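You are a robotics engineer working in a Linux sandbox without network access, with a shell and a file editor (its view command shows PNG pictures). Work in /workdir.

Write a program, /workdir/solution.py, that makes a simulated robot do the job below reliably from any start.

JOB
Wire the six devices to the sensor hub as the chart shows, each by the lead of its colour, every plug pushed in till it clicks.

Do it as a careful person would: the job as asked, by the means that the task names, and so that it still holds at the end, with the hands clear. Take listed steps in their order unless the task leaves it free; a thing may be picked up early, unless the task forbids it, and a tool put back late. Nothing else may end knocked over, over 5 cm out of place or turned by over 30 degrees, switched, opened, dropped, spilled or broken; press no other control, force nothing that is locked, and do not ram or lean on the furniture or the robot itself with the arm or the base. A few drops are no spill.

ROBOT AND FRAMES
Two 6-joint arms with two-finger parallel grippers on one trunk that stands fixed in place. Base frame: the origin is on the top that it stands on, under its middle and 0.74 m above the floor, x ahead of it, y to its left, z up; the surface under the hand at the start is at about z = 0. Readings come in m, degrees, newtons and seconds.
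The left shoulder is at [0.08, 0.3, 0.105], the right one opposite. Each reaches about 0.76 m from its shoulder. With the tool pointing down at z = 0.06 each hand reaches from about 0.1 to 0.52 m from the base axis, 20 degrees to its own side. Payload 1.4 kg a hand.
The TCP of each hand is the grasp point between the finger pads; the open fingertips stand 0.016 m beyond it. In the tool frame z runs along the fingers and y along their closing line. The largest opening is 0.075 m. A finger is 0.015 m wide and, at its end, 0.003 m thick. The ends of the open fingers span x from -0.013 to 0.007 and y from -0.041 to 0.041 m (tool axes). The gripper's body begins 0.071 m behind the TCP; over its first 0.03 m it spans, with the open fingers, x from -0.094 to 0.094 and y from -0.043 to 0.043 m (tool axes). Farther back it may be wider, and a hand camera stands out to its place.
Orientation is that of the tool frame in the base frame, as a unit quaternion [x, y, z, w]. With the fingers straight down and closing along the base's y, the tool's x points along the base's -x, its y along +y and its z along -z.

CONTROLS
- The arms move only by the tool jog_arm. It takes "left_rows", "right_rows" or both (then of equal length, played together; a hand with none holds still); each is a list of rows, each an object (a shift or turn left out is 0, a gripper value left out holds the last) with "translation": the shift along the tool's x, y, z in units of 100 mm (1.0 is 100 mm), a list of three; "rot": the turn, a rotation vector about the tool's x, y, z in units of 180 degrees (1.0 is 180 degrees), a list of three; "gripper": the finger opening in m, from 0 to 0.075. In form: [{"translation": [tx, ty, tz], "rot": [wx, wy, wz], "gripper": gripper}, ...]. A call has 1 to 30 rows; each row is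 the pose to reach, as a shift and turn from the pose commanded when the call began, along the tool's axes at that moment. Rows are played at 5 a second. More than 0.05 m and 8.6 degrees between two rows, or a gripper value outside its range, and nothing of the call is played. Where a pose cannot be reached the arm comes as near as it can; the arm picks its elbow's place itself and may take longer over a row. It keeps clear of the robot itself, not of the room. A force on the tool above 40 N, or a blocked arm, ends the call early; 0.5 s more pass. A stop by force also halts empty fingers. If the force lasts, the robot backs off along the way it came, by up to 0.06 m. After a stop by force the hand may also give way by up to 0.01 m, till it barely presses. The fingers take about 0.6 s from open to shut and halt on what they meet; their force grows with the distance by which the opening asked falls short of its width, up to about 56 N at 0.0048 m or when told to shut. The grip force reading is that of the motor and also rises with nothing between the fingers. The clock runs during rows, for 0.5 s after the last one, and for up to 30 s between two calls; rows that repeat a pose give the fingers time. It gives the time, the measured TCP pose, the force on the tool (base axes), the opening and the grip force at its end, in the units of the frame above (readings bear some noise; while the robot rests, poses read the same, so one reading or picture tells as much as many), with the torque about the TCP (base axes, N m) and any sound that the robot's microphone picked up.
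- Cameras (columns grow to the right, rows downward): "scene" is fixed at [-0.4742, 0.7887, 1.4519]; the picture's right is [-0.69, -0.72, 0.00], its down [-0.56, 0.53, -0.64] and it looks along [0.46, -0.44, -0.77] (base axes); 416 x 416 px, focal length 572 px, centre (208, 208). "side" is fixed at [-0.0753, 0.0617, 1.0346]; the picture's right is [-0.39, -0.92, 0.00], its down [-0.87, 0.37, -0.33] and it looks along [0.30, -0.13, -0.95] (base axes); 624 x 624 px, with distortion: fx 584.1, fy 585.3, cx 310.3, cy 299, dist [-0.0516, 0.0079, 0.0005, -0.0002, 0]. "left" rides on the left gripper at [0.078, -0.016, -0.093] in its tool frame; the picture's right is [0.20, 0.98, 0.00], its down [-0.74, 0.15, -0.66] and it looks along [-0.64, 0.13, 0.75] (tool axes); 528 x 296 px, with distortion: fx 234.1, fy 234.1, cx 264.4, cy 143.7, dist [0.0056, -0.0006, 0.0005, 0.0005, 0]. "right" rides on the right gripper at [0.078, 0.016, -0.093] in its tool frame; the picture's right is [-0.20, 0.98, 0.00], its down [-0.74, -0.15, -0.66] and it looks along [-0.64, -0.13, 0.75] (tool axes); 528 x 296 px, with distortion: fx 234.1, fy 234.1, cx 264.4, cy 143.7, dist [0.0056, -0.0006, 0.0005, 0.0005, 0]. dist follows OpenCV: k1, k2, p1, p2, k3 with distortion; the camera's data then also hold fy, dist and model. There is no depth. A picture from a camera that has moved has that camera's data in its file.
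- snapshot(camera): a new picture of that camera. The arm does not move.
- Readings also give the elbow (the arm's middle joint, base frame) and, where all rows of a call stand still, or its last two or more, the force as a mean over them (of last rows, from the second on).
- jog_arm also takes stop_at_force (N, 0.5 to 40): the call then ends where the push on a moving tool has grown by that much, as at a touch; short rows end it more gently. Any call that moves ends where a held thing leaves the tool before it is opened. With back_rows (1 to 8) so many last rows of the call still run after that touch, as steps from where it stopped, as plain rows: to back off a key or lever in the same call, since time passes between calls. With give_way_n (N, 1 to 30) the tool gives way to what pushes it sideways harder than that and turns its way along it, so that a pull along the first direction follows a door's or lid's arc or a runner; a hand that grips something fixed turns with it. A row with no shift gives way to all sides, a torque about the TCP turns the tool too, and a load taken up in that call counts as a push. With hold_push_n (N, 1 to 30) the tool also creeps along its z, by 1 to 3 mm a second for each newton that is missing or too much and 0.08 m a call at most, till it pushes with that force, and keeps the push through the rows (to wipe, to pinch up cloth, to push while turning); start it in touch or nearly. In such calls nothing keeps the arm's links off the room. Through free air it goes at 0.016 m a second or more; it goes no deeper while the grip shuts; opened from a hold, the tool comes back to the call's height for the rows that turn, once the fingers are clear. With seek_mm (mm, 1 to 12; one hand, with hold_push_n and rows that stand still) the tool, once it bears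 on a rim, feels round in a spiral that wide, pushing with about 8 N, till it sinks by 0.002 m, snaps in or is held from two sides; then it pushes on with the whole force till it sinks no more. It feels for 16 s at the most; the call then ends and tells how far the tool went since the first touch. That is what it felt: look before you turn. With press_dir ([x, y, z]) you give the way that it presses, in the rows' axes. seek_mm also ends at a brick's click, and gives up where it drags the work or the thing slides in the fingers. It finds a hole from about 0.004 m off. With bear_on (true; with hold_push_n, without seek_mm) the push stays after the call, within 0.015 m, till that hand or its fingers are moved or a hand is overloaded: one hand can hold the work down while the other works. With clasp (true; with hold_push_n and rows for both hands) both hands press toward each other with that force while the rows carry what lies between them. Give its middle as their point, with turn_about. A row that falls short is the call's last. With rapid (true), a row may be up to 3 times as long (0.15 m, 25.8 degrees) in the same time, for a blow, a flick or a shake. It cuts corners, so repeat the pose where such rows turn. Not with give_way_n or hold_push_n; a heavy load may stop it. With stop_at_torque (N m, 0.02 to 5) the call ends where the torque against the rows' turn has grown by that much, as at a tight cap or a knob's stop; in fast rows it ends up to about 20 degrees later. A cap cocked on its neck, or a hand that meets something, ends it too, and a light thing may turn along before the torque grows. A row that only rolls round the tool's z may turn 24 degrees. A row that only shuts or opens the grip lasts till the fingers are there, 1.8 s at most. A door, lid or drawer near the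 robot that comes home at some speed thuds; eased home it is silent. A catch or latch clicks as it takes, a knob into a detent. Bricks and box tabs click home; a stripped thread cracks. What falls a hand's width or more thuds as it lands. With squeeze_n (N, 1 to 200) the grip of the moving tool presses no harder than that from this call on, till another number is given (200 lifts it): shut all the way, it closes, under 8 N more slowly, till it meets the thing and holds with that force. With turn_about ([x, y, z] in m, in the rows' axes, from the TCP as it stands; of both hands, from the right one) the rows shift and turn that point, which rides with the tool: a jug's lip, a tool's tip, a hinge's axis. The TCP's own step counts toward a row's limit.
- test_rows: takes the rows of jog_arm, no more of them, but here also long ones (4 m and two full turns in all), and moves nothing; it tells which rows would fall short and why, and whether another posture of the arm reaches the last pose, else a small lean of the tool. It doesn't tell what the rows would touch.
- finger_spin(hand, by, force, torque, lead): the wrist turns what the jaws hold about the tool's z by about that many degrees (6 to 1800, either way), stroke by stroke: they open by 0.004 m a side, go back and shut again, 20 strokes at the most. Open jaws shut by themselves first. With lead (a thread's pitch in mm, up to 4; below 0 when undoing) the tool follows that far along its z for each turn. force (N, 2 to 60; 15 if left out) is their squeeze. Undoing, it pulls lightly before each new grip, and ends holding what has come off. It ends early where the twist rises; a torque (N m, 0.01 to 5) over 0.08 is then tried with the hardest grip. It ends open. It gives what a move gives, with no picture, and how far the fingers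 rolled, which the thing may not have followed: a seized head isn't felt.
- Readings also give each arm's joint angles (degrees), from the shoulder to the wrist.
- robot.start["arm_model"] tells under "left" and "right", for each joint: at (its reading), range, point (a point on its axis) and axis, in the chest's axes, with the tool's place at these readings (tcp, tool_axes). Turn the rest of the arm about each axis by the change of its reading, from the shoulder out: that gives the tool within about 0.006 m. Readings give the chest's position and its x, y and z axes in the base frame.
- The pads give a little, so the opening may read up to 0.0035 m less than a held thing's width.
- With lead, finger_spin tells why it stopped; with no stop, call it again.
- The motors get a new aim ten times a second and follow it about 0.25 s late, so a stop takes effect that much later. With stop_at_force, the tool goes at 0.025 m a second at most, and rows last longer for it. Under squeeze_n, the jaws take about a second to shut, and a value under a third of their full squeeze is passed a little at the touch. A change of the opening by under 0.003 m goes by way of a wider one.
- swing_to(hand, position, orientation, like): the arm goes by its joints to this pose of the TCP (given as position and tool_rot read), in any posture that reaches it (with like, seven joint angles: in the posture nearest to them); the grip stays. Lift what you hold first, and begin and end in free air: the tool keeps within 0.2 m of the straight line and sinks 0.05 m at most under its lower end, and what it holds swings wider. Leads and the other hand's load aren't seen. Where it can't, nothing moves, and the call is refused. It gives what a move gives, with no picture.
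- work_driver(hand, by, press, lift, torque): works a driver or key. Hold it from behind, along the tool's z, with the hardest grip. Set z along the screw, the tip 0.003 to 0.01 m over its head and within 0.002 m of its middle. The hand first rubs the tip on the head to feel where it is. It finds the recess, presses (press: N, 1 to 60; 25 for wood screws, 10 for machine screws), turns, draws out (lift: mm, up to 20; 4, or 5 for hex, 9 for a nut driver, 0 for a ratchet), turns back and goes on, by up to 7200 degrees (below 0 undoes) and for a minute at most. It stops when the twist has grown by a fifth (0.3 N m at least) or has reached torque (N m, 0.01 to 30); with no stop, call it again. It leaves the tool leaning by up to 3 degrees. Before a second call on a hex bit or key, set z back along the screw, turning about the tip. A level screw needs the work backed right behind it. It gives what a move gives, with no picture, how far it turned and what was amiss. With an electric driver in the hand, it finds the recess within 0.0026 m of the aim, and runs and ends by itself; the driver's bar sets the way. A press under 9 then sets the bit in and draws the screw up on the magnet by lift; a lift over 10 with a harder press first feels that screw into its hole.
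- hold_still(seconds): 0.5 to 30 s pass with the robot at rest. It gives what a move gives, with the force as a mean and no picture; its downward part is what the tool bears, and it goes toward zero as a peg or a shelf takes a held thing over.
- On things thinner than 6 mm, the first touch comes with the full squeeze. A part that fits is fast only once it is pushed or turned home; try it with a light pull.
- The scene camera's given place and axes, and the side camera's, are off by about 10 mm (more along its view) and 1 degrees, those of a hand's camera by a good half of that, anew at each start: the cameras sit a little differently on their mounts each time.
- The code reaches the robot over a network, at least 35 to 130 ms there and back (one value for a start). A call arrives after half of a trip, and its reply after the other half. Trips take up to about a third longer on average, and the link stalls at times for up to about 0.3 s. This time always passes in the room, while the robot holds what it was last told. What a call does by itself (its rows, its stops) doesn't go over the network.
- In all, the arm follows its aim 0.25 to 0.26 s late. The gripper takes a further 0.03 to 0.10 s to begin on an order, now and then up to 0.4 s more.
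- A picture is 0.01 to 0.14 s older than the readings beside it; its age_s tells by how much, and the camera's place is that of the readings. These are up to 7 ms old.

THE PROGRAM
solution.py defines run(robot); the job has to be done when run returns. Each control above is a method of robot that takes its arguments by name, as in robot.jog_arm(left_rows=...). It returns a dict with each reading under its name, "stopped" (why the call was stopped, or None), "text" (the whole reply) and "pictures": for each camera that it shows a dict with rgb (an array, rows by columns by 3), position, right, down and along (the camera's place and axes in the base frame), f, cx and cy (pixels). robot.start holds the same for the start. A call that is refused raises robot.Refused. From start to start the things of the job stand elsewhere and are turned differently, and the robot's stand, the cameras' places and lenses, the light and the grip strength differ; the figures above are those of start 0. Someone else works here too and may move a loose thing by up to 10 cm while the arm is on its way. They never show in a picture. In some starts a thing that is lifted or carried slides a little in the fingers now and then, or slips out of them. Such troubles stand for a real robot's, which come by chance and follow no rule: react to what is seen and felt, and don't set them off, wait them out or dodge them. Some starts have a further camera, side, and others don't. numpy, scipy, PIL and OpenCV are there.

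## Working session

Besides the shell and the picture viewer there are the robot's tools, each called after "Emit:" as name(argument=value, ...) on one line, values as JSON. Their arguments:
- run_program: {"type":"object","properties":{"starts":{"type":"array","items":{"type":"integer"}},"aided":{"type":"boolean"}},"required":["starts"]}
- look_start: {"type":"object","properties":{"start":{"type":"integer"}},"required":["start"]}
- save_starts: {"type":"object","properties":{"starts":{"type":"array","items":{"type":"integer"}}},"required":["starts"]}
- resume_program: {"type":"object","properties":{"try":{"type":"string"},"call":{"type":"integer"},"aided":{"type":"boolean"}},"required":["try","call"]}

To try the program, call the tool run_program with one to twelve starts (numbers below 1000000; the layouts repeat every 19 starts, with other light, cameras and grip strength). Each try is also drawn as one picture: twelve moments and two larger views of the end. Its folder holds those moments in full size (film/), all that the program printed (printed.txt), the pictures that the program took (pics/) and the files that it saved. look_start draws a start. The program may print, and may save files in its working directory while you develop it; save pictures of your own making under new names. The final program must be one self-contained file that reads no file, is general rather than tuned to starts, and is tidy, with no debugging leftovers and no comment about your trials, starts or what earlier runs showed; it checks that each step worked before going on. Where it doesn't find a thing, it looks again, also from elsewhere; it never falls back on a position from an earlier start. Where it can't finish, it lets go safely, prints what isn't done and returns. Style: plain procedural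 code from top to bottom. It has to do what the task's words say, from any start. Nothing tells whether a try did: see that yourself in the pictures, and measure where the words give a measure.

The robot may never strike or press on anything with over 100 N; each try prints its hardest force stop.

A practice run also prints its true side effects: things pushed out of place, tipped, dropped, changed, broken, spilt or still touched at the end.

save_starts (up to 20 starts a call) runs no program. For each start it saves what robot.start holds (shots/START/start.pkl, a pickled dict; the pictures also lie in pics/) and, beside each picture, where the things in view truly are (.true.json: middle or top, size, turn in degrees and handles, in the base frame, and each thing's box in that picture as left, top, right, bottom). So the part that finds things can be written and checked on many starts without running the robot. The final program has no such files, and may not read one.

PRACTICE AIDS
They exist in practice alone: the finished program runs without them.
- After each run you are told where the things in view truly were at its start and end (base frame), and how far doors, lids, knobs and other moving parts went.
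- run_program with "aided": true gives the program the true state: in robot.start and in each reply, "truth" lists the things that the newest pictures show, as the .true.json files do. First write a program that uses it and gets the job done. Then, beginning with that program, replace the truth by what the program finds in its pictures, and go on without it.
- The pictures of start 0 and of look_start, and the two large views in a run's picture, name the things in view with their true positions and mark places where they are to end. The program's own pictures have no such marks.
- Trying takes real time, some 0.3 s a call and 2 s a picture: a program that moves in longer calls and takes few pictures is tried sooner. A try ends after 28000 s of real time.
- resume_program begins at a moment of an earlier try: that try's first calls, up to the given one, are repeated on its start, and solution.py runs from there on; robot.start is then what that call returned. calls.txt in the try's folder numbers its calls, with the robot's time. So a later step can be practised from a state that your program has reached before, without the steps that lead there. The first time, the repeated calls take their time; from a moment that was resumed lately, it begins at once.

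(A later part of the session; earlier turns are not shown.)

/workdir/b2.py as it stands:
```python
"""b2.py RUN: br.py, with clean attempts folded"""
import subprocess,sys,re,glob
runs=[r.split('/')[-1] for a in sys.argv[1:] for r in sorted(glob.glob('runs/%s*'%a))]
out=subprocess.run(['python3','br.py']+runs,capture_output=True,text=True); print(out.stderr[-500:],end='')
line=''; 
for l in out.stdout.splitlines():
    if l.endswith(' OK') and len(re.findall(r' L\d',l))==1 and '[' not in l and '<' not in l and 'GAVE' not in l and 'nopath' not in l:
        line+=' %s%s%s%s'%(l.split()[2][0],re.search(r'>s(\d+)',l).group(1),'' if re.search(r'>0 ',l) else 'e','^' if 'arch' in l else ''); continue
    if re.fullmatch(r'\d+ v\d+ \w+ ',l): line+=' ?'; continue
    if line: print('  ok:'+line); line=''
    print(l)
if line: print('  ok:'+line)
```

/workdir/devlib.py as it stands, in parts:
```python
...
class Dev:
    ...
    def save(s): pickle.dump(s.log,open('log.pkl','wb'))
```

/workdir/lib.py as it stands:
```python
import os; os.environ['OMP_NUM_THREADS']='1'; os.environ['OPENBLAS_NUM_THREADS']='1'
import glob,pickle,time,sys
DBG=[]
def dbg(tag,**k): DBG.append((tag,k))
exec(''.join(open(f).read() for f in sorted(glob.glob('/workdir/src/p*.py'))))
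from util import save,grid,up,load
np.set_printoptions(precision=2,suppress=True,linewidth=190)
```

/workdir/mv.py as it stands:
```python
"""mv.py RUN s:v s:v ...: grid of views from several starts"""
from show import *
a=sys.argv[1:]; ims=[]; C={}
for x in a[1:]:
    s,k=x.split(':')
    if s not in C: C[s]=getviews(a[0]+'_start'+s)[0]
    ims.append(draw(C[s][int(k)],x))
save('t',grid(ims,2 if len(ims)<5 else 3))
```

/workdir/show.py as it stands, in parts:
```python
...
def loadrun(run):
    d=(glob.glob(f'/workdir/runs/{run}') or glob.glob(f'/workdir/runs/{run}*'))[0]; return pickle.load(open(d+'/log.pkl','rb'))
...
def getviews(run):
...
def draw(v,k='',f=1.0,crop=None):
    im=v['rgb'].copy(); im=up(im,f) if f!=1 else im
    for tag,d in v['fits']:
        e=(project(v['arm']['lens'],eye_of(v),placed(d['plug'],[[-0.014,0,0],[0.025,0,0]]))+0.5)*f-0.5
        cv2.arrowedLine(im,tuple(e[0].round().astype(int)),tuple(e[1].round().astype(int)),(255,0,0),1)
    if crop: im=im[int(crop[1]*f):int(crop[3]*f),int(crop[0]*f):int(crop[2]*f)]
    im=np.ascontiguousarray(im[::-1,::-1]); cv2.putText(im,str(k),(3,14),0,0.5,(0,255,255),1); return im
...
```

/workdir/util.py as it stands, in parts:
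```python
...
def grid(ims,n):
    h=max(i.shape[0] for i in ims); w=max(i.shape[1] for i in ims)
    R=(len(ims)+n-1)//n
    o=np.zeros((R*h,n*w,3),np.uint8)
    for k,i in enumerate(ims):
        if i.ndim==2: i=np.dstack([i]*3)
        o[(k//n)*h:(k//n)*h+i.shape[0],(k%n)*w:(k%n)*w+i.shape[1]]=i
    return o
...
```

Emit:
run_program(starts=[19,20,21,22,25,27,29,31,32,35,17,18], aided=true)

```text
start 19: the program ran to its end; ended at 768 s after 524 calls; force stops 0; side effects: none; picture: runs/028_start19/film.png
truly, at the start (base frame, m): grey lead middle [0.224, 0.185, 0.003]; grey plug middle [0.345, 0.223, 0.007], turned -88.0 degrees; grey plug middle [0.348, 0.159, 0.007], turned -88.0 degrees; yellow lead middle [0.211, 0.069, 0.004]; yellow plug middle [0.337, 0.093, 0.007], turned -95.0 degrees; yellow plug middle [0.329, 0.024, 0.007], turned -91.0 degrees; orange lead middle [0.22, 0.319, 0.003]; orange plug middle [0.334, 0.373, 0.007], turned -79.0 degrees; orange plug middle [0.347, 0.31, 0.007], turned -79.0 degrees; blue lead middle [0.197, -0.149, 0.003]; blue plug middle [0.317, -0.186, 0.007], turned -122.0 degrees; blue plug middle [0.284, -0.241, 0.007], turned -122.0 degrees; green lead middle [0.213, -0.401, 0.003]; green plug middle [0.318, -0.33, 0.007], turned -70.0 degrees; green plug middle [0.339, -0.39, 0.007], turned -70.0 degrees; purple lead middle [0.259, 0.001, 0.003]
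truly, at the end (base frame, m): grey lead middle [0.317, 0.234, 0.021]; grey plug middle [0.405, 0.387, 0.035], turned -90.0 degrees; grey plug middle [0.405, 0.076, 0.035], turned -92.0 degrees; yellow lead middle [0.309, 0.202, 0.02]; yellow plug middle [0.405, 0.118, 0.035], turned -92.0 degrees; yellow plug middle [0.405, 0.297, 0.035], turned -89.0 degrees; orange lead middle [0.301, 0.115, 0.03]; orange plug middle [0.405, -0.009, 0.034], turned -90.0 degrees; orange plug middle [0.403, 0.207, 0.035], turned -90.0 degrees; blue lead middle [0.308, -0.076, 0.027]; blue plug middle [0.405, -0.183, 0.035], turned -90.0 degrees; blue plug middle [0.405, 0.033, 0.035], turned -90.0 degrees; green lead middle [0.307, -0.183, 0.02]; green plug middle [0.403, -0.273, 0.035], turned -91.0 degrees; green plug middle [0.404, -0.093, 0.035], turned -90.0 degrees; purple lead middle [0.321, -0.205, 0.029]
filled 12 clock 768.3

start 20: the program ran to its end; ended at 609 s after 423 calls; force stops 0; side effects: none; picture: runs/028_start20/film.png
truly, at the start (base frame, m): grey lead middle [0.175, 0.083, 0.003]; grey plug middle [0.262, 0.158, 0.007], turned -69.0 degrees; grey plug middle [0.29, 0.141, 0.007], turned -52.0 degrees; yellow lead middle [0.179, -0.015, 0.005]; yellow plug middle [0.3, 0.01, 0.007], turned 106.0 degrees; yellow plug middle [0.29, -0.049, 0.008], turned 64.0 degrees; orange lead middle [0.241, 0.283, 0.003]; orange plug middle [0.368, 0.292, 0.007], turned -100.0 degrees; orange plug middle [0.356, 0.229, 0.007], turned -100.0 degrees; blue lead middle [0.24, -0.281, 0.005]; blue plug middle [0.364, -0.244, 0.007], turned -83.0 degrees; blue plug middle [0.36, -0.302, 0.007], turned -87.0 degrees; green lead middle [0.191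, -0.361, 0.004]; green plug middle [0.308, -0.404, 0.007], turned -122.0 degrees; green plug middle [0.274, -0.458, 0.007], turned -125.0 degrees; purple lead middle [0.252, -0.171, 0.003]
truly, at the end (base frame, m): grey lead middle [0.314, 0.13, 0.022]; grey plug middle [0.403, 0.286, 0.034], turned -88.0 degrees; grey plug middle [0.405, -0.025, 0.035], turned -90.0 degrees; yellow lead middle [0.29, 0.102, 0.019]; yellow plug middle [0.405, 0.017, 0.035], turned 90.0 degrees; yellow plug middle [0.405, 0.197, 0.035], turned 90.0 degrees; orange lead middle [0.314, 0.0, 0.021]; orange plug middle [0.405, -0.109, 0.035], turned -90.0 degrees; orange plug middle [0.405, 0.107, 0.035], turned -90.0 degrees; blue lead middle [0.321, -0.209, 0.022]; blue plug middle [0.404, -0.068, 0.035], turned -88.0 degrees; blue plug middle [0.405, -0.283, 0.035], turned -89.0 degrees; green lead middle [0.304, -0.274, 0.024]; green plug middle [0.405, -0.372, 0.035], turned -92.0 degrees; green plug middle [0.405, -0.193, 0.035], turned -90.0 degrees; purple lead middle [0.32, -0.306, 0.027]
filled 12 clock 608.7

start 21: the program ran to its end; ended at 828 s after 541 calls; force stops 2, the hardest at 41 N; side effects: none; picture: runs/028_start21/film.png
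truly, at the start (base frame, m): grey lead middle [0.229, 0.125, 0.003]; grey plug middle [0.331, 0.201, 0.007], turned -68.0 degrees; grey plug middle [0.355, 0.142, 0.007], turned -68.0 degrees; yellow lead middle [0.231, -0.026, 0.004]; yellow plug middle [0.336, 0.046, 0.007], turned -68.0 degrees; yellow plug middle [0.357, -0.015, 0.007], turned -70.0 degrees; orange lead middle [0.25, 0.3, 0.003]; orange plug middle [0.373, 0.333, 0.007], turned -89.0 degrees; orange plug middle [0.373, 0.269, 0.007], turned -89.0 degrees; blue lead middle [0.256, -0.175, 0.003]; blue plug middle [0.38, -0.201, 0.007], turned -116.0 degrees; blue plug middle [0.351, -0.258, 0.007], turned -116.0 degrees; green lead middle [0.296, -0.382, 0.003]; green plug middle [0.409, -0.324, 0.007], turned -77.0 degrees; green plug middle [0.423, -0.387, 0.007], turned -77.0 degrees; purple lead middle [0.284, -0.093, 0.004]
truly, at the end (base frame, m): grey lead middle [0.409, 0.2, 0.028]; grey plug middle [0.455, 0.337, 0.035], turned -98.0 degrees; grey plug middle [0.455, 0.026, 0.035], turned -92.0 degrees; yellow lead middle [0.366, 0.142, 0.025]; yellow plug middle [0.454, 0.066, 0.035], turned -88.0 degrees; yellow plug middle [0.454, 0.247, 0.035], turned -90.0 degrees; orange lead middle [0.361, 0.067, 0.041]; orange plug middle [0.454, -0.057, 0.035], turned -95.0 degrees; orange plug middle [0.455, 0.157, 0.035], turned -91.0 degrees; blue lead middle [0.345, -0.129, 0.017]; blue plug middle [0.455, -0.017, 0.035], turned -89.0 degrees; blue plug middle [0.454, -0.233, 0.034], turned -92.0 degrees; green lead middle [0.358, -0.231, 0.017]; green plug middle [0.455, -0.323, 0.034], turned -91.0 degrees; green plug middle [0.455, -0.143, 0.034], turned -89.0 degrees; purple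 lead middle [0.364, -0.252, 0.025]
filled 12 clock 827.8

start 22: the program ran to its end; ended at 718 s after 471 calls; force stops 4, the hardest at 51 N; side effects: none; picture: runs/028_start22/film.png
truly, at the start (base frame, m): grey lead middle [0.203, 0.162, 0.003]; grey plug middle [0.319, 0.213, 0.007], turned -81.0 degrees; grey plug middle [0.329, 0.15, 0.007], turned -81.0 degrees; yellow lead middle [0.242, 0.024, 0.003]; yellow plug middle [0.353, 0.085, 0.007], turned -76.0 degrees; yellow plug middle [0.369, 0.023, 0.007], turned -76.0 degrees; orange lead middle [0.258, 0.301, 0.003]; orange plug middle [0.347, 0.392, 0.007], turned -59.0 degrees; orange plug middle [0.379, 0.337, 0.007], turned -59.0 degrees; blue lead middle [0.244, -0.222, 0.003]; blue plug middle [0.357, -0.166, 0.007], turned -78.0 degrees; blue plug middle [0.37, -0.228, 0.007], turned -78.0 degrees; green lead middle [0.232, -0.323, 0.003]; green plug middle [0.35, -0.277, 0.007], turned -84.0 degrees; green plug middle [0.358, -0.341, 0.007], turned -84.0 degrees; purple lead middle [0.169, -0.091, 0.003]
truly, at the end (base frame, m): grey lead middle [0.317, 0.225, 0.023]; grey plug middle [0.405, 0.387, 0.035], turned -89.0 degrees; grey plug middle [0.405, 0.075, 0.035], turned -91.0 degrees; yellow lead middle [0.295, 0.201, 0.023]; yellow plug middle [0.405, 0.117, 0.035], turned -90.0 degrees; yellow plug middle [0.405, 0.296, 0.035], turned -88.0 degrees; orange lead middle [0.303, 0.105, 0.025]; orange plug middle [0.405, -0.009, 0.035], turned -90.0 degrees; orange plug middle [0.405, 0.207, 0.035], turned -89.0 degrees; blue lead middle [0.323, -0.087, 0.021]; blue plug middle [0.404, -0.183, 0.034], turned -90.0 degrees; blue plug middle [0.405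, 0.033, 0.035], turned -90.0 degrees; green lead middle [0.304, -0.174, 0.019]; green plug middle [0.403, -0.272, 0.036], turned -93.0 degrees; green plug middle [0.404, -0.093, 0.034], turned -89.0 degrees; purple lead middle [0.311, -0.204, 0.022]
filled 12 clock 717.6

start 25: the program ran to its end; ended at 672 s after 458 calls; force stops 0; side effects: none; picture: runs/028_start25/film.png
truly, at the start (base frame, m): grey lead middle [0.305, 0.175, 0.005]; grey plug middle [0.398, 0.235, 0.008], turned 133.0 degrees; grey plug middle [0.43, 0.189, 0.007], turned 93.0 degrees; yellow lead middle [0.282, 0.06, 0.003]; yellow plug middle [0.41, 0.08, 0.007], turned -90.0 degrees; yellow plug middle [0.399, 0.018, 0.007], turned -99.0 degrees; orange lead middle [0.267, 0.389, 0.003]; orange plug middle [0.391, 0.413, 0.007], turned -93.0 degrees; orange plug middle [0.387, 0.349, 0.007], turned -93.0 degrees; blue lead middle [0.256, -0.155, 0.003]; blue plug middle [0.381, -0.176, 0.007], turned -114.0 degrees; blue plug middle [0.354, -0.235, 0.007], turned -114.0 degrees; green lead middle [0.291, -0.313, 0.003]; green plug middle [0.414, -0.284, 0.007], turned -91.0 degrees; green plug middle [0.412, -0.348, 0.007], turned -91.0 degrees; purple lead middle [0.25, -0.025, 0.003]
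truly, at the end (base frame, m): grey lead middle [0.375, 0.231, 0.033]; grey plug middle [0.455, 0.387, 0.035], turned 91.0 degrees; grey plug middle [0.455, 0.075, 0.035], turned 89.0 degrees; yellow lead middle [0.357, 0.204, 0.017]; yellow plug middle [0.455, 0.117, 0.034], turned -91.0 degrees; yellow plug middle [0.453, 0.297, 0.034], turned -89.0 degrees; orange lead middle [0.352, 0.122, 0.027]; orange plug middle [0.454, -0.009, 0.034], turned -90.0 degrees; orange plug middle [0.455, 0.207, 0.034], turned -91.0 degrees; blue lead middle [0.373, -0.079, 0.018]; blue plug middle [0.455, -0.183, 0.035], turned -91.0 degrees; blue plug middle [0.454, 0.033, 0.034], turned -88.0 degrees; green lead middle [0.358, -0.183, 0.017]; green plug middle [0.454, -0.273, 0.035], turned -91.0 degrees; green plug middle [0.455, -0.093, 0.034], turned -90.0 degrees; purple lead middle [0.367, -0.198, 0.021]
filled 12 clock 672.2

start 27: the program ran to its end; ended at 1502 s after 981 calls; force stops 0; side effects: none; picture: runs/028_start27/film.png
truly, at the start (base frame, m): grey lead middle [0.19, 0.064, 0.004]; grey plug middle [0.282, 0.151, 0.007], turned -60.0 degrees; grey plug middle [0.313, 0.095, 0.007], turned -63.0 degrees; yellow lead middle [0.29, 0.042, 0.003]; yellow plug middle [0.412, 0.073, 0.007], turned -91.0 degrees; yellow plug middle [0.412, 0.009, 0.007], turned -91.0 degrees; orange lead middle [0.234, 0.338, 0.003]; orange plug middle [0.359, 0.316, 0.007], turned -114.0 degrees; orange plug middle [0.332, 0.258, 0.007], turned -114.0 degrees; blue lead middle [0.265, -0.192, 0.004]; blue plug middle [0.391, -0.184, 0.008], turned -98.0 degrees; blue plug middle [0.379, -0.245, 0.007], turned -101.0 degrees; green lead middle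 [0.203, -0.311, 0.003]; green plug middle [0.33, -0.313, 0.007], turned -106.0 degrees; green plug middle [0.312, -0.375, 0.007], turned -106.0 degrees; purple lead middle [0.299, -0.145, 0.004]
truly, at the end (base frame, m): grey lead middle [0.416, 0.203, 0.038]; grey plug middle [0.454, 0.336, 0.035], turned 132.0 degrees; grey plug middle [0.455, 0.025, 0.034], turned -90.0 degrees; yellow lead middle [0.373, 0.156, 0.027]; yellow plug middle [0.455, 0.067, 0.034], turned -91.0 degrees; yellow plug middle [0.454, 0.246, 0.034], turned -88.0 degrees; orange lead middle [0.427, 0.084, 0.05]; orange plug middle [0.455, -0.059, 0.035], turned -91.0 degrees; orange plug middle [0.455, 0.157, 0.034], turned -90.0 degrees; blue lead middle [0.351, -0.141, 0.032]; blue plug middle [0.455, -0.017, 0.035], turned -91.0 degrees; blue plug middle [0.453, -0.233, 0.034], turned -90.0 degrees; green lead middle [0.292, -0.324, 0.008]; green plug middle [0.454, -0.323, 0.034], turned -91.0 degrees; purple lead middle [0.375, -0.252, 0.025]; purple plug middle [0.454, -0.411, 0.035], turned 86.0 degrees
dev limit
filled 11 clock 1501.9

start 29: the program ran to its end; ended at 865 s after 621 calls; force stops 5, the hardest at 55 N; side effects: none; picture: runs/028_start29/film.png
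truly, at the start (base frame, m): grey lead middle [0.236, 0.185, 0.004]; grey plug middle [0.356, 0.215, 0.007], turned -92.0 degrees; grey plug middle [0.36, 0.145, 0.007], turned -95.0 degrees; yellow lead middle [0.234, 0.058, 0.003]; yellow plug middle [0.36, 0.043, 0.007], turned -111.0 degrees; yellow plug middle [0.336, -0.017, 0.007], turned -111.0 degrees; orange lead middle [0.312, 0.258, 0.003]; orange plug middle [0.401, 0.351, 0.007], turned -58.0 degrees; orange plug middle [0.432, 0.294, 0.007], turned -58.0 degrees; blue lead middle [0.212, -0.18, 0.003]; blue plug middle [0.335, -0.209, 0.007], turned -118.0 degrees; blue plug middle [0.305, -0.265, 0.007], turned -118.0 degrees; green lead middle [0.282, -0.417, 0.003]; green plug middle [0.397, -0.363, 0.007], turned -80.0 degrees; green plug middle [0.408, -0.427, 0.007], turned -80.0 degrees; purple lead middle [0.297, -0.228, 0.009]
truly, at the end (base frame, m): grey lead middle [0.367, 0.182, 0.018]; grey plug middle [0.455, 0.337, 0.035], turned -89.0 degrees; grey plug middle [0.455, 0.025, 0.035], turned -91.0 degrees; yellow lead middle [0.357, 0.15, 0.018]; yellow plug middle [0.453, 0.067, 0.034], turned -90.0 degrees; yellow plug middle [0.455, 0.247, 0.034], turned -89.0 degrees; orange lead middle [0.352, 0.066, 0.029]; orange plug middle [0.455, -0.059, 0.034], turned -91.0 degrees; orange plug middle [0.455, 0.157, 0.035], turned -90.0 degrees; blue lead middle [0.373, -0.13, 0.021]; blue plug middle [0.455, -0.232, 0.035], turned -92.0 degrees; blue plug middle [0.455, -0.018, 0.035], turned -88.0 degrees; green lead middle [0.357, -0.232, 0.019]; green plug middle [0.455, -0.323, 0.035], turned -91.0 degrees; green plug middle [0.455, -0.143, 0.035], turned -89.0 degrees; purple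 lead middle [0.366, -0.252, 0.021]
filled 12 clock 865.0

start 31: the program ran to its end; ended at 516 s after 359 calls; force stops 1, the hardest at 40 N; side effects: none; picture: runs/028_start31/film.png
truly, at the start (base frame, m): grey lead middle [0.194, 0.114, 0.004]; grey plug middle [0.319, 0.153, 0.007], turned -86.0 degrees; grey plug middle [0.312, 0.1, 0.007], turned -79.0 degrees; yellow lead middle [0.227, 0.047, 0.004]; yellow plug middle [0.353, 0.032, 0.007], turned -111.0 degrees; yellow plug middle [0.331, -0.024, 0.007], turned -115.0 degrees; orange lead middle [0.296, 0.239, 0.003]; orange plug middle [0.375, 0.338, 0.007], turned -53.0 degrees; orange plug middle [0.414, 0.287, 0.007], turned -53.0 degrees; blue lead middle [0.158, -0.15, 0.003]; blue plug middle [0.284, -0.162, 0.007], turned -110.0 degrees; blue plug middle [0.262, -0.222, 0.007], turned -110.0 degrees; green lead middle [0.21, -0.341, 0.003]; green plug middle [0.336, -0.358, 0.007], turned -112.0 degrees; green plug middle [0.311, -0.417, 0.007], turned -112.0 degrees; purple lead middle [0.278, -0.04, 0.003]
truly, at the end (base frame, m): grey lead middle [0.395, 0.194, 0.031]; grey plug middle [0.454, 0.027, 0.035], turned -96.0 degrees; grey plug middle [0.455, 0.337, 0.035], turned 94.0 degrees; yellow lead middle [0.347, 0.16, 0.029]; yellow plug middle [0.455, 0.067, 0.035], turned -90.0 degrees; yellow plug middle [0.455, 0.246, 0.035], turned 92.0 degrees; orange lead middle [0.357, 0.051, 0.027]; orange plug middle [0.455, -0.059, 0.034], turned -90.0 degrees; orange plug middle [0.454, 0.157, 0.034], turned -90.0 degrees; blue lead middle [0.344, -0.123, 0.017]; blue plug middle [0.455, -0.017, 0.035], turned -90.0 degrees; blue plug middle [0.454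, -0.231, 0.035], turned -95.0 degrees; green lead middle [0.358, -0.23, 0.016]; green plug middle [0.455, -0.323, 0.034], turned -91.0 degrees; green plug middle [0.455, -0.143, 0.034], turned -90.0 degrees; purple lead middle [0.372, -0.258, 0.026]
filled 12 clock 516.3

start 32: the program ran to its end; ended at 1094 s after 707 calls; force stops 9, the hardest at 42 N; side effects: none; picture: runs/028_start32/film.png
truly, at the start (base frame, m): grey lead middle [0.253, 0.019, 0.004]; grey plug middle [0.378, 0.043, 0.007], turned -94.0 degrees; grey plug middle [0.373, -0.021, 0.007], turned -94.0 degrees; yellow lead middle [0.267, -0.022, 0.003]; yellow plug middle [0.39, 0.01, 0.007], turned -90.0 degrees; yellow plug middle [0.39, -0.054, 0.007], turned -90.0 degrees; orange lead middle [0.288, 0.117, 0.003]; orange plug middle [0.388, 0.195, 0.007], turned -67.0 degrees; orange plug middle [0.413, 0.136, 0.007], turned -67.0 degrees; blue lead middle [0.298, -0.338, 0.003]; blue plug middle [0.389, -0.249, 0.007], turned -60.0 degrees; blue plug middle [0.421, -0.305, 0.007], turned -60.0 degrees; green lead middle [0.258, -0.445, 0.003]; green plug middle [0.376, -0.398, 0.007], turned -83.0 degrees; green plug middle [0.384, -0.462, 0.007], turned -83.0 degrees; purple lead middle [0.225, -0.143, 0.003]
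truly, at the end (base frame, m): grey lead middle [0.379, 0.13, 0.035]; grey plug middle [0.454, -0.025, 0.036], turned -91.0 degrees; grey plug middle [0.454, 0.286, 0.036], turned -89.0 degrees; yellow lead middle [0.347, 0.105, 0.027]; yellow plug middle [0.454, 0.017, 0.035], turned -91.0 degrees; yellow plug middle [0.455, 0.197, 0.035], turned -90.0 degrees; orange lead middle [0.354, 0.002, 0.027]; orange plug middle [0.455, -0.109, 0.035], turned -90.0 degrees; orange plug middle [0.455, 0.107, 0.035], turned -89.0 degrees; blue lead middle [0.344, -0.178, 0.015]; blue plug middle [0.454, -0.068, 0.035], turned -87.0 degrees; blue plug middle [0.455, -0.282, 0.035], turned -92.0 degrees; green lead middle [0.359, -0.285, 0.017]; green plug middle [0.454, -0.372, 0.034], turned -92.0 degrees; green plug middle [0.454, -0.194, 0.034], turned -88.0 degrees; purple lead middle [0.373, -0.307, 0.027]
filled 12 clock 1094.4

start 35: the program ran to its end; ended at 1224 s after 800 calls; force stops 1, the hardest at 44 N; side effects: none; picture: runs/028_start35/film.png
truly, at the start (base frame, m): grey lead middle [0.301, 0.256, 0.003]; grey plug middle [0.422, 0.217, 0.007], turned -123.0 degrees; grey plug middle [0.387, 0.163, 0.007], turned -123.0 degrees; yellow lead middle [0.239, 0.119, 0.003]; yellow plug middle [0.365, 0.103, 0.007], turned -112.0 degrees; yellow plug middle [0.341, 0.044, 0.007], turned -112.0 degrees; orange lead middle [0.294, 0.379, 0.003]; orange plug middle [0.42, 0.362, 0.007], turned -112.0 degrees; orange plug middle [0.396, 0.303, 0.007], turned -112.0 degrees; blue lead middle [0.241, -0.141, 0.003]; blue plug middle [0.365, -0.169, 0.007], turned -117.0 degrees; blue plug middle [0.335, -0.226, 0.007], turned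 -117.0 degrees; green lead middle [0.291, -0.269, 0.003]; green plug middle [0.418, -0.234, 0.007], turned -100.0 degrees; green plug middle [0.406, -0.298, 0.007], turned -100.0 degrees; purple lead middle [0.297, -0.005, 0.003]
truly, at the end (base frame, m): grey lead middle [0.37, 0.228, 0.026]; grey plug middle [0.455, 0.387, 0.035], turned -90.0 degrees; grey plug middle [0.454, 0.076, 0.036], turned -72.0 degrees; yellow lead middle [0.358, 0.201, 0.017]; yellow plug middle [0.454, 0.118, 0.034], turned -92.0 degrees; yellow plug middle [0.453, 0.297, 0.035], turned -91.0 degrees; orange lead middle [0.35, 0.106, 0.022]; orange plug middle [0.455, -0.009, 0.035], turned -91.0 degrees; orange plug middle [0.455, 0.207, 0.035], turned 90.0 degrees; blue lead middle [0.359, -0.084, 0.029]; blue plug middle [0.455, -0.183, 0.035], turned -91.0 degrees; blue plug middle [0.455, 0.033, 0.035], turned -89.0 degrees; green lead middle [0.341, -0.195, 0.018]; green plug middle [0.454, -0.093, 0.035], turned -89.0 degrees; green plug middle [0.454, -0.273, 0.034], turned -90.0 degrees; purple lead middle [0.364, -0.205, 0.022]
filled 12 clock 1224.3

start 17: the program ran to its end; ended at 690 s after 455 calls; force stops 0; side effects: none; picture: runs/028_start17/film.png
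truly, at the start (base frame, m): grey lead middle [0.255, 0.142, 0.004]; grey plug middle [0.369, 0.201, 0.007], turned -76.0 degrees; grey plug middle [0.379, 0.138, 0.007], turned -80.0 degrees; yellow lead middle [0.277, 0.08, 0.004]; yellow plug middle [0.403, 0.051, 0.007], turned -115.0 degrees; yellow plug middle [0.369, -0.002, 0.007], turned -117.0 degrees; orange lead middle [0.294, 0.324, 0.003]; orange plug middle [0.413, 0.369, 0.007], turned -83.0 degrees; orange plug middle [0.42, 0.306, 0.007], turned -83.0 degrees; blue lead middle [0.24, -0.259, 0.003]; blue plug middle [0.342, -0.184, 0.007], turned -68.0 degrees; blue plug middle [0.365, -0.244, 0.007], turned -68.0 degrees; green lead middle [0.298, -0.364, 0.003]; green plug middle [0.423, -0.343, 0.007], turned -95.0 degrees; green plug middle [0.418, -0.407, 0.007], turned -95.0 degrees; purple lead middle [0.292, -0.018, 0.003]
truly, at the end (base frame, m): grey lead middle [0.365, 0.18, 0.018]; grey plug middle [0.453, 0.337, 0.035], turned -90.0 degrees; grey plug middle [0.455, 0.025, 0.035], turned -91.0 degrees; yellow lead middle [0.36, 0.148, 0.021]; yellow plug middle [0.455, 0.067, 0.034], turned -90.0 degrees; yellow plug middle [0.454, 0.246, 0.035], turned -88.0 degrees; orange lead middle [0.352, 0.062, 0.031]; orange plug middle [0.455, -0.059, 0.034], turned -90.0 degrees; orange plug middle [0.455, 0.157, 0.034], turned -90.0 degrees; blue lead middle [0.345, -0.137, 0.018]; blue plug middle [0.454, -0.018, 0.034], turned -87.0 degrees; blue plug middle [0.454, -0.233, 0.034], turned -90.0 degrees; green lead middle [0.358, -0.233, 0.017]; green plug middle [0.454, -0.323, 0.034], turned -90.0 degrees; green plug middle [0.454, -0.143, 0.034], turned -89.0 degrees; purple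 lead middle [0.373, -0.256, 0.027]
filled 12 clock 690.0

start 18: the program ran to its end; ended at 759 s after 517 calls; force stops 1, the hardest at 40 N; side effects: none; picture: runs/028_start18/film.png
truly, at the start (base frame, m): grey lead middle [0.236, 0.155, 0.005]; grey plug middle [0.342, 0.231, 0.007], turned -68.0 degrees; grey plug middle [0.358, 0.168, 0.007], turned -66.0 degrees; yellow lead middle [0.26, 0.148, 0.005]; yellow plug middle [0.379, 0.096, 0.007], turned -125.0 degrees; yellow plug middle [0.333, 0.047, 0.007], turned -129.0 degrees; orange lead middle [0.298, 0.212, 0.004]; orange plug middle [0.404, 0.282, 0.007], turned -71.0 degrees; orange plug middle [0.424, 0.223, 0.007], turned -73.0 degrees; blue lead middle [0.251, -0.216, 0.004]; blue plug middle [0.345, -0.136, 0.007], turned -64.0 degrees; blue plug middle [0.377, -0.192, 0.007], turned -64.0 degrees; green lead middle [0.253, -0.309, 0.004]; green plug middle [0.379, -0.327, 0.007], turned -112.0 degrees; green plug middle [0.354, -0.385, 0.007], turned -112.0 degrees; purple lead middle [0.283, 0.003, 0.003]
truly, at the end (base frame, m): grey lead middle [0.376, 0.21, 0.033]; grey plug middle [0.454, 0.385, 0.035], turned -84.0 degrees; grey plug middle [0.455, 0.075, 0.035], turned -90.0 degrees; yellow lead middle [0.367, 0.187, 0.034]; yellow plug middle [0.454, 0.117, 0.035], turned -92.0 degrees; yellow plug middle [0.455, 0.297, 0.035], turned -90.0 degrees; orange lead middle [0.378, 0.131, 0.033]; orange plug middle [0.454, -0.008, 0.035], turned 85.0 degrees; orange plug middle [0.454, 0.207, 0.035], turned -89.0 degrees; blue lead middle [0.357, -0.099, 0.021]; blue plug middle [0.455, 0.033, 0.035], turned -89.0 degrees; blue plug middle [0.454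, -0.183, 0.034], turned -89.0 degrees; green lead middle [0.357, -0.178, 0.019]; green plug middle [0.455, -0.273, 0.034], turned -90.0 degrees; green plug middle [0.454, -0.093, 0.034], turned -89.0 degrees; purple lead middle [0.374, -0.19, 0.025]
filled 12 clock 758.8
```

```bash
cd /workdir && rm -rf src_v028 && cp -r src src_v028 && python3 b2.py 028_start27 028_start35 028_start32 | sed -E 's/ E[0-9,]+>/ >/; s/drag( -?[0-9]+)+/drag/' | cut -c1-200
```

```text
== 028_start27  chart 0.21 0.99  plan o2 y3 g4 g0 y1 p7 b9 b5 o6 g10 p11 g8
  ok: o2 y3
124 v26 yell 422,8 y5 m0.01 >s1 l ASIDE hov27 m0.01 p-3/0 >0 G0.4 m0.01 down(356,29,0)
  ok: g4 y1^ p7
264 v44 oran 384,335 y32 m0.01 >s6 l hov45 m0.01 p-2/0 >0 G1.4 m0.03 arch6 A0.2 m0.05 L48:3/6/8 A0.0 m0.05 L50:4/7/16 OK
319 v51 grey 318,112 y-46 m0.03 >s0 l hov52 m0.04 p-1/3 >0 G2.9 m0.24 A3.5 m0.39 L55:-3/-0/2 A0.1 m0.42 L57:-2/2/7/11 OK
  ok: b9
405 v63 blue 398,-166 y-11 m0.01 >s5 l hov64 m0.01 p-3/-1 >-45 drag down(331,-82,0)
  ok: ? b5 g10
513 v76 purp 422,-104 y4 m0.29 >s11 r ASIDE hov77 m0.27 p10 >0 G0.9 m0.20 down(356,-107,0)
  ok: ? ? ? ? ? ? ? ? ? ? ? ? ?
576 v92 gree  NOT FOUND
  ok: ? ? ? ? ? ? ? ? ? ? ? ? ?
624 v106 gree  NOT FOUND >s8 SWAP <pop> work10:-15True A-0.1 m0.10 L108:0/4/11/14 OK
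  ok: ? ? ? ? ? ? ? ? ? ? ? ? ?
708 v122 gree  NOT FOUND
  ok: ? ? ? ? ? ? ? ? ? ? ? ? ?
756 v136 gree  NOT FOUND >s10 SWAP <pop> work8:-19True A-1.0 m0.10 L138:-0/2/8/14 OK
798 v139 purp 389,-102 y26 m0.21 >s11 r hov140 m0.22 p0 >0 G0.8 m0.04 arch6 <pop> A0.9 m0.12 L143:3/5/11/15 OK EMPTY7
  ok: ? ? ? ? ? ?
882 v156 purp 416,-387 y-130 m0.32 NO GRIP
  ok: ? ? ? ? ? ?
909 v163 purp 448,-418 y-38 m0.32 >s7 r hov164 m0.70 p-2
  ok: ? ? ? ? ? ?
939 v171 purp 415,-387 y-130 m0.32
  ok: ? ? ? ? ? ?
969 v178 purp  NO GRIP >s7 SWAP <pop> work11:-19True A-1.8 m0.05 L180:3/6/13 OK
  ok: ? ? p11^ ? ? ? ? ? ? ? ? ? ? ? ? ?
1097 v201 gree  NOT FOUND
  ok: ? ? ? ? ? ? ? ? ? ? ? ? ?
1145 v215 gree  NOT FOUND >s8 SWAP <pop> work10:-15True A0.1 m0.09 L217:-0/4/11 OK
  ok: ? ? ? ? ? ? ? ? ? ? ? ? ?
1225 v231 gree  NOT FOUND
  ok: ? ? ? ? ? ? ? ? ? ? ? ? ?
1273 v245 gree  NOT FOUND >s10 SWAP <pop> work8:-15True <pop> A-2.3 m0.05 L247:2/5/10/15 OK [1353 blocked] work0:19False [1370 blocked] work1:19False work2:19False work3:19False work4:19False work5:19
  ok: ? ? ? ? ?
== 028_start35  chart 0.16 0.97  plan y3 g4 o2 p7 y1 o6 g0 b9 b5 g10 p11 g8
  ok: y3 g4
128 v26 grey 440,224 y21 m0.07 >s0 l ASIDE hov27 m0.30 p0/0 >0 NOGRIP 23.8
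140 v28 grey 439,225 y22 m0.12 >s0 l ASIDE hov29 m0.23 p-1/0 >-17 drag down(357,248,0)
  ok: o2 ?
209 v36 purp 418,-35 y-27 m0.01 >s7 l hov37 m0.01 p-1 >0 G0.5 m0.02 A-0.0 m0.06 L40:2/4/7 A-0.1 m0.05 L42:4/6/8 L43:4/9/16 OK
  ok: y1^ o6^
361 v54 grey 406,296 y47 m0.06 >s0 l hov55 minf p0/0 >0 G0.1 minf SNAGGED NOGRIP 12.5
377 v57 grey 405,296 y48 m0.05 >s0 l hov58 minf p-2/0 >-65 drag NOGRIP 3.0
398 v59 grey 399,291 y53 m0.09 >s0 l hov60 minf p-1/0 >-30 drag NOGRIP 2.8
  ok: ?
421 v62 grey 405,278 y51 m0.11 >s0 l hov63 m0.35 p-1/-1 >-45 drag NOGRIP 3.0
442 v64 grey 563,484 y23 m0.16 NO GRIP >s0 SWAP <pop> work4:-15True A0.5 m0.37 L66:1/5/12 OK
  ok: ? ?
487 v69 grey 396,353 y48 m0.31 >s4 l hov70 m0.26 p-1/0 >0 G3.6 m0.70 <pop> A-4.9 m0.60 L73:6/10/17 OK EMPTY0
544 v80 grey 441,198 y13 m0.17 >s0 l hov81 m0.35 p-12/-8 >-30 NOGRIP 0.0
558 v82 grey 445,205 y5 m0.09 >s0 l hov83 m0.31 p3/0 >-45 drag NOGRIP 3.8
  ok: ? ?
581 v86 grey 442,211 y18 m0.22 >s0 l hov87 m0.23 p14/0 >-65 drag NOGRIP 3.6
  ok: ? ?
603 v90 grey 442,207 y29 m0.26 >s0 l hov91 m0.51 p-4/-5
  ok: ? ?
615 v94 grey 444,207 y27 m0.28
  ok: ?
622 v96 grey 454,209 y25 m0.13 >s0 l hov97 m0.53 p12/-5
  ok: ? ?
634 v100 grey 443,208 y29 m0.21
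  ok: ?
641 v102 grey 452,208 y20 m0.15 >s0 l hov103 m0.51 p15/-5 >-45 drag down(357,74,0)
  ok: ? ?
673 v106 grey 382,42 y-64 m0.13 >s0 l hov107 m0.26 p19/4 >-17 drag down(357,251,0)
702 v108 grey 367,236 y74 m0.10 >s0 l hov109 minf p-4/-28 >42 NOGRIP 0.0
725 v110 grey 352,210 y125 m0.16 >s0 l(180, 20) hov111 m0.26 p-9/-27 >26 NOGRIP 24.4 >s0 SWAP <pop> work4:-15True A1.1 m0.44 L113:3/6/13 OK
774 v114 grey 459,271 y46 m0.27 >s4 l hov115 minf p-1/1 >-65 <pop> NOGRIP 0.0 EMPTY2
810 v122 grey 313,311 y175 m0.27 >s4 l(180, 5) hov123 m0.27 p-9/-15 >0 G2.5 m0.27 down(307,390,88)
837 v125 oran 423,289 y26 m0.03 >s2 l hov126 m0.21 p-4/0 >-65 NOGRIP 0.0
854 v127 oran 413,300 y44 m0.02 >s2 l hov128 minf p-2/0 >-65 drag [878 F 44 N] down(397,206,0)
  ok: o2e
924 v134 grey 323,366 y146 m0.22 >s4 l(180, 5) hov135 m0.22 p-13/-21 >0 G3.6 m0.37 down(332,343,73)
950 v137 grey 331,345 y-12 m0.27 >s4 l hov138 m0.25 p9/27 >0 G0.1 m0.82 down(357,444,0)
971 v140 grey 370,428 y75 m0.07 >s4 l hov141 m0.60 p4/-8
  ok: g4 g10 b9 g8^ b5^ p11
== 028_start32  chart 0.24 1.00  plan y3 g4 g0 o2 y1 p7 b9 g10 p11 b5 o6 g8
  ok: y3 o2
133 v25 yell 425,-78 y-7 m0.01 >s1 l ASIDE hov26 m0.01 p-2/0 >0 G0.3 m0.01 down(363,-37,0)
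162 v28 grey 421,41 y6 m0.02|388,121 y10 m0.02 >s4 l hov29 m0.03 p-3/0 >-65 drag NOGRIP 3.0
  ok: p7 ?
230 v36 grey 426,40 y8 m0.01|388,125 y13 m0.02 >s4 l hov37 minf p-5/0 >-65 drag NOGRIP 3.3
  ok: ?
259 v39 grey 388,127 y15 m0.02|421,41 y146 m0.15 >s4 l(180, 39) hov40 m0.49 p-4/0 >26 [277 F 40 N] NOGRIP 0.0
  ok: ?
292 v42 grey 387,127 y15 m0.02|420,5 y-152 m0.27 >s4 l hov43 m0.05 p-7/0 >-30 drag down(362,-26,0)
  ok: g4 b9 g10
435 v59 yell 369,-86 y-29 m0.02 >s1 l hov60 m0.04 p-4/0 >-30 drag down(312,191,0)
470 v61 grey 447,-16 y14 m0.20 >s0 l ASIDE hov62 m0.04 p-1/0 >-65 drag down(362,-26,0)
  ok: b5^ g8
582 v73 purp 361,-77 y20 m0.01 >s11 r hov74 m0.01 p-1 >-30 drag down(362,-129,21)
608 v75 purp 364,-104 y28 m0.08 >s11 r hov76 m0.06 p-1 >42 NOGRIP 24.6
627 v77 purp 342,-100 y33 m0.13 >s11 r hov78 m0.08 p-1 >-65 [636 F 40 N] drag NOGRIP 3.3
649 v79 purp 346,-113 y21 m0.07 >s11 r hov80 m0.02 p0 >42 G-5.0 m0.10 A-0.7 m0.11 L83:6/12 [682 F 42 N]/9 A-0.0 m0.11 L85:7/10 [698 F 40 N]/9 L86:6/9/12 [711 F 40 N]/8 L87:7/11 [724 F 40 N]/9 A0.3 m0.
765 v91 grey 399,-65 y-19 m0.04 >s0 l ASIDE hov92 m0.04 p-1/0 >-17 drag down(312,-31,0)
  ok: o6e^
850 v98 yell 429,165 y55 m0.02 >s1 l hov99 m0.05 p-5/-8 >-17 drag down(402,195,0)
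  ok: y1 g0
961 v110 purp 365,-365 y-58 m0.02 >s11 r hov111 m0.02 p-19 >0 G-0.4 m0.01 down(337,-326,0)
985 v113 purp 354,-324 y-59 m0.01 >s11 r hov114 m0.01 p-18 >0 G-0.4 m0.01 A0.6 m0.05 L117:3/6/12 [1016 F 40 N]/10 A0.1 m0.07 L119:2/4/6 L120:3/4/7 L121:4/8/14 OK
```

```bash
cd /workdir && python3 br.py 028_start35 028_start32 028_start21 028_start29 028_start22 028_start19 028_start18| grep -o "drag[ 0-9-]*[A-Za-z<\[]*" | sed 's/drag//; s/down//' | tr '\n' ';' | cut -c1-1200; python3 - <<'E'
from show import *
L,st,job=loadrun('028_start27'); last=None
for tag,t,c,d,truth in L:
    if truth and tag=='look':
        g=[(x['name'][6:10],[round(v*1000) for v in x['centre']]) for x in truth if x['name'].startswith('green')]
        if 450<t<830 and str(g)!=last and len(g)>2 : print(int(t),g)
        last=str(g)
E
python3 mv.py 028 27:71 27:79 27:80 35:54 35:58 35:80 32:28 32:29 32:75; ls runs/028_start27/film | head -20
```

```text
 2 1 2 1 2 ; 2 6 10 NOGRIP; 3 7 11 NOGRIP; 4 7 11 NOGRIP; 5 11 NOGRIP; 5 10 NOGRIP; -1 -1 -0 -1 -0 ; 1 1 1 2 2 ; -0 -0 -1 -0 -1 [; 5 10 NOGRIP; 4 9 NOGRIP; -1 -1 -0 -2 0 ; 2 0 0 1 1 ; 1 2 1 1 1 ; 1 1 1 1 1 ; 3 7 12 NOGRIP; 0 1 1 1 1 ; -1 -0 -1 -0 1 ; 2 1 3 2 1 ; 2 2 2 2 2 ; 1 1 2 2 2; 3 3 3 3 3 ; 2 1 0 1 1 ; 1 3 2 2 REACH; 2 2 -0 1 2 ; 0 0 0 0 0 ; 3 4 6 2 1 ; 4 8 12 NOGRIP; 3 7 11 NOGRIP; 4 6 8 NOGRIP; 3 4 6 8 NOGRIP; 4 9 NOGRIP; 4 <pop;
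484 [('lead', [205, -311, 3]), ('plug', [333, -314, 8]), ('plug', [312, -375, 7])]
488 [('lead', [261, -290, 16]), ('plug', [402, -285, 56]), ('plug', [327, -402, 7])]
495 [('lead', [276, -326, 9]), ('plug', [438, -323, 35]), ('plug', [243, -481, 7])]
512 [('lead', [270, -332, 9]), ('plug', [455, -323, 34]), ('plug', [170, -483, 7])]
642 [('lead', [236, -263, 17]), ('plug', [399, -181, 57]), ('plug', [184, -451, 7])]
647 [('lead', [271, -229, 10]), ('plug', [438, -143, 36]), ('plug', [209, -419, 7])]
664 [('lead', [281, -227, 10]), ('plug', [455, -143, 34]), ('plug', [209, -415, 7])]
777 [('lead', [242, -272, 16]), ('plug', [400, -285, 56]), ('plug', [211, -417, 7])]
781 [('lead', [273, -296, 10]), ('plug', [438, -323, 37]), ('plug', [196, -433, 7])]
797 [('lead', [283, -299, 9]), ('plug', [454, -323, 34]), ('plug', [194, -435, 7])]
817 [('lead', [283, -299, 8]), ('plug', [454, -323, 34]), ('plug', [194, -435, 7])]
820 [('lead', [284, -298, 8]), ('plug', [454, -323, 34]), ('plug', [194, -435, 7])]
00_0s.png
01_50s.png
02_102s.png
03_148s.png
04_232s.png
05_353s.png
06_540s.png
07_702s.png
08_868s.png
09_1020s.png
10_1258s.png
11_1502s.png
```

View /workdir/v/t.png

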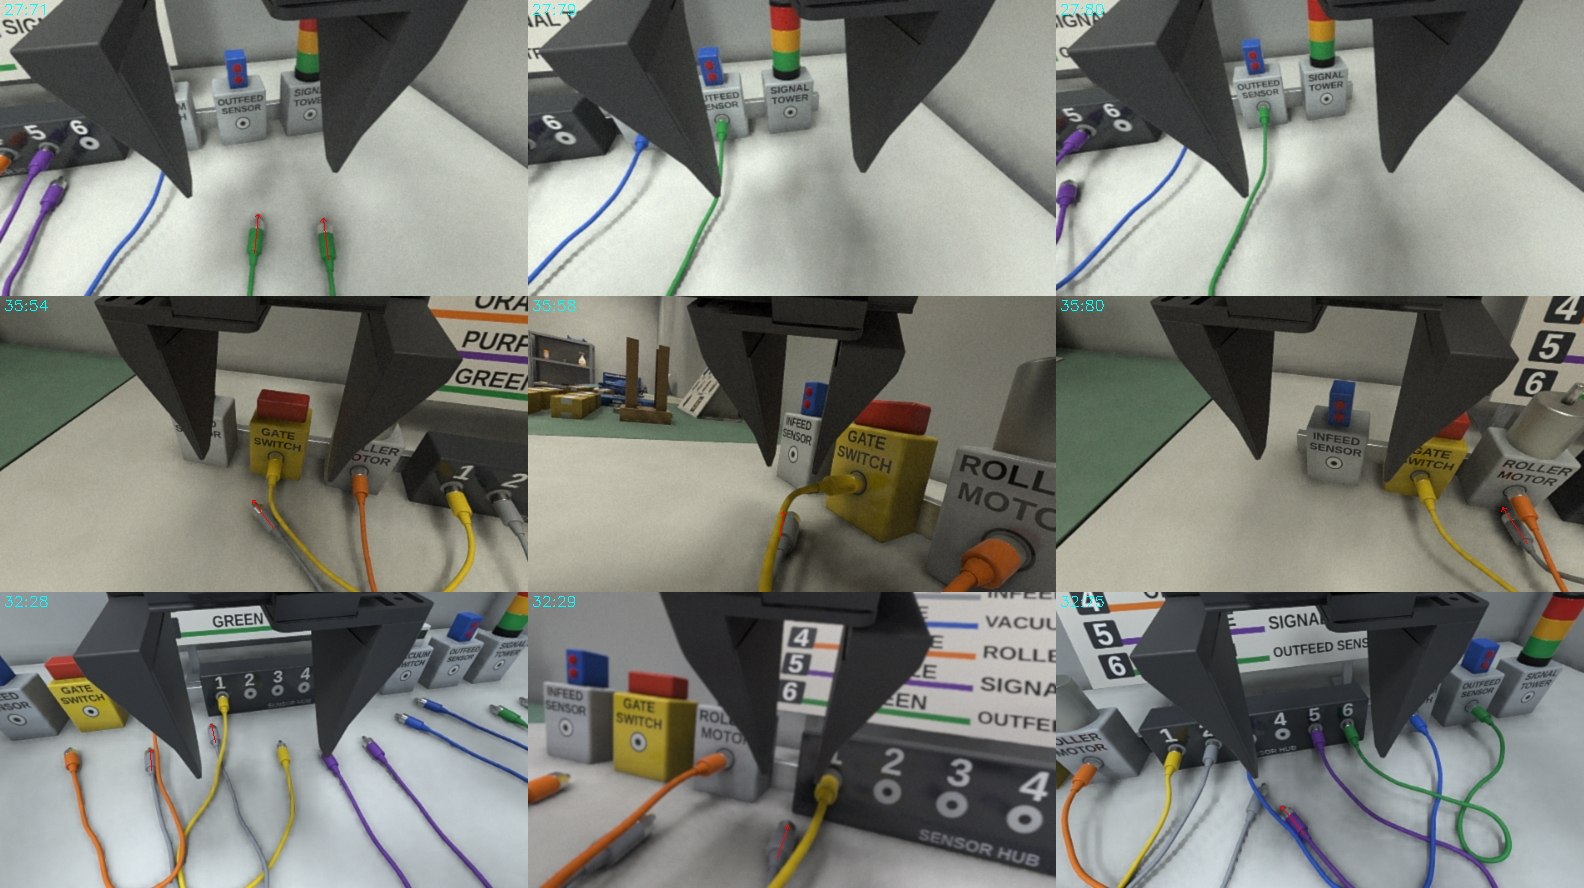

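```bash
cd /workdir && python3 - <<'E'
from show import *
import re
out=[]
for d in sorted(glob.glob('runs/028_*')):
    L,st,job=loadrun(d[5:]); pend={}; col=None
    for tag,t,c,x,truth in L:
        if tag=='choice':
            col=x['colour']
            if col in pend and abs(x['plug'][2,3])<0.02:
                p,t0,p0=pend.pop(col); q=x['plug']
                if t-t0<200: out.append('%+d,%+d>%+d,%+d'%(p[0]-p0[0],p[1]-p0[1],q[0,3]*1e3-p[0],q[1,3]*1e3-p[1]))
            start=x['plug'][:2,3]*1e3
        if tag=='note' and x['s'].startswith('down'): pend[col]=([int(v) for v in re.findall(r'-?\d+',x['s'])],t,start)
print('moved>crept:',' '.join(out))
L,st,job=loadrun('028_start32')
for tag,t,c,x,truth in L:
    if tag=='reply' and 668<t<684: print(int(t),x['right_ft_force'],(x['stopped'] or '')[:150])
ims=[]
for r,ks in (('028_start32',(81,83,85)),('026_start5',(79,)),('026_start16',(104,)),('028_start31',(-14,))):
    V=getviews(r)[0]
    ims+=[draw(V[k],r[4:]+':%d'%k) for k in ks]
save('t',grid(ims,3))
E
```

```text
moved>crept: -22,+50>+11,+9 -127,+55>+3,+0 -29,-29>+6,+20 -63,-39>+50,+57 -47,-94>-3,-8 -134,-238>-1,+0 -21,+133>+30,+27 +9,+138>-8,-9 -34,-97>-4,-2 +17,+102>-3,-2 -9,-96>+39,+46 +7,+90>+17,+11 -42,+64>-4,-198 +44,+83>+12,-12 -94,+167>+89,-32 -50,+119>+5,+0 -96,+1>+7,+1 +42,-64>+0,+8 +40,-296>-6,-4 -21,-59>-30,-1 -43,+33>-4,-19 -23,+85>+8,-17 -65,-3>+30,-14 -10,+60>+12,-22 -8,-153>-29,-37 -66,+20>+22,-57 -66,+84>-37,+58 -42,+19>+46,+40 -75,+77>+91,-45 +63,-51>+10,-6 -90,+5>+5,+4 -90,-25>+6,-19 -6,-140>+56,-14 -24,-153>+4,+0 +0,-51>+2,+25 -27,+30>-7,+4 -86,+34>+34,-62 -27,+39>+17,+1 -95,-134>+24,-32 -24,+209>+9,-15 -15,-93>-18,+23 -5,+79>+15,-24 +9,-22>+0,+2 +25,+98>+12,-15
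668 [-0.6, 0.7, 1.8] 
670 [1.7, -0.3, 1.0] 
671 [-2.3, 2.5, 0.1] 
672 [1.6, -1.8, -0.7] 
674 [-3.5, 2.1, -0.4] 
675 [-2.6, 2.0, -0.4] 
676 [-3.5, 2.4, -0.4] 
677 [-7.5, 2.4, 1.1] 
678 [-10.8, 2.5, 5.1] 
680 [-9.5, -0.7, -1.3] 
681 [-2.0, -2.2, 1.0] stopped in row 5 (right hand): the force on the tool passed its limit at 42 N (the readings are from after the stop); the commanded pose is now the me
682 [3.2, -2.8, -0.1] 
683 [4.1, -1.2, -0.8] 
```

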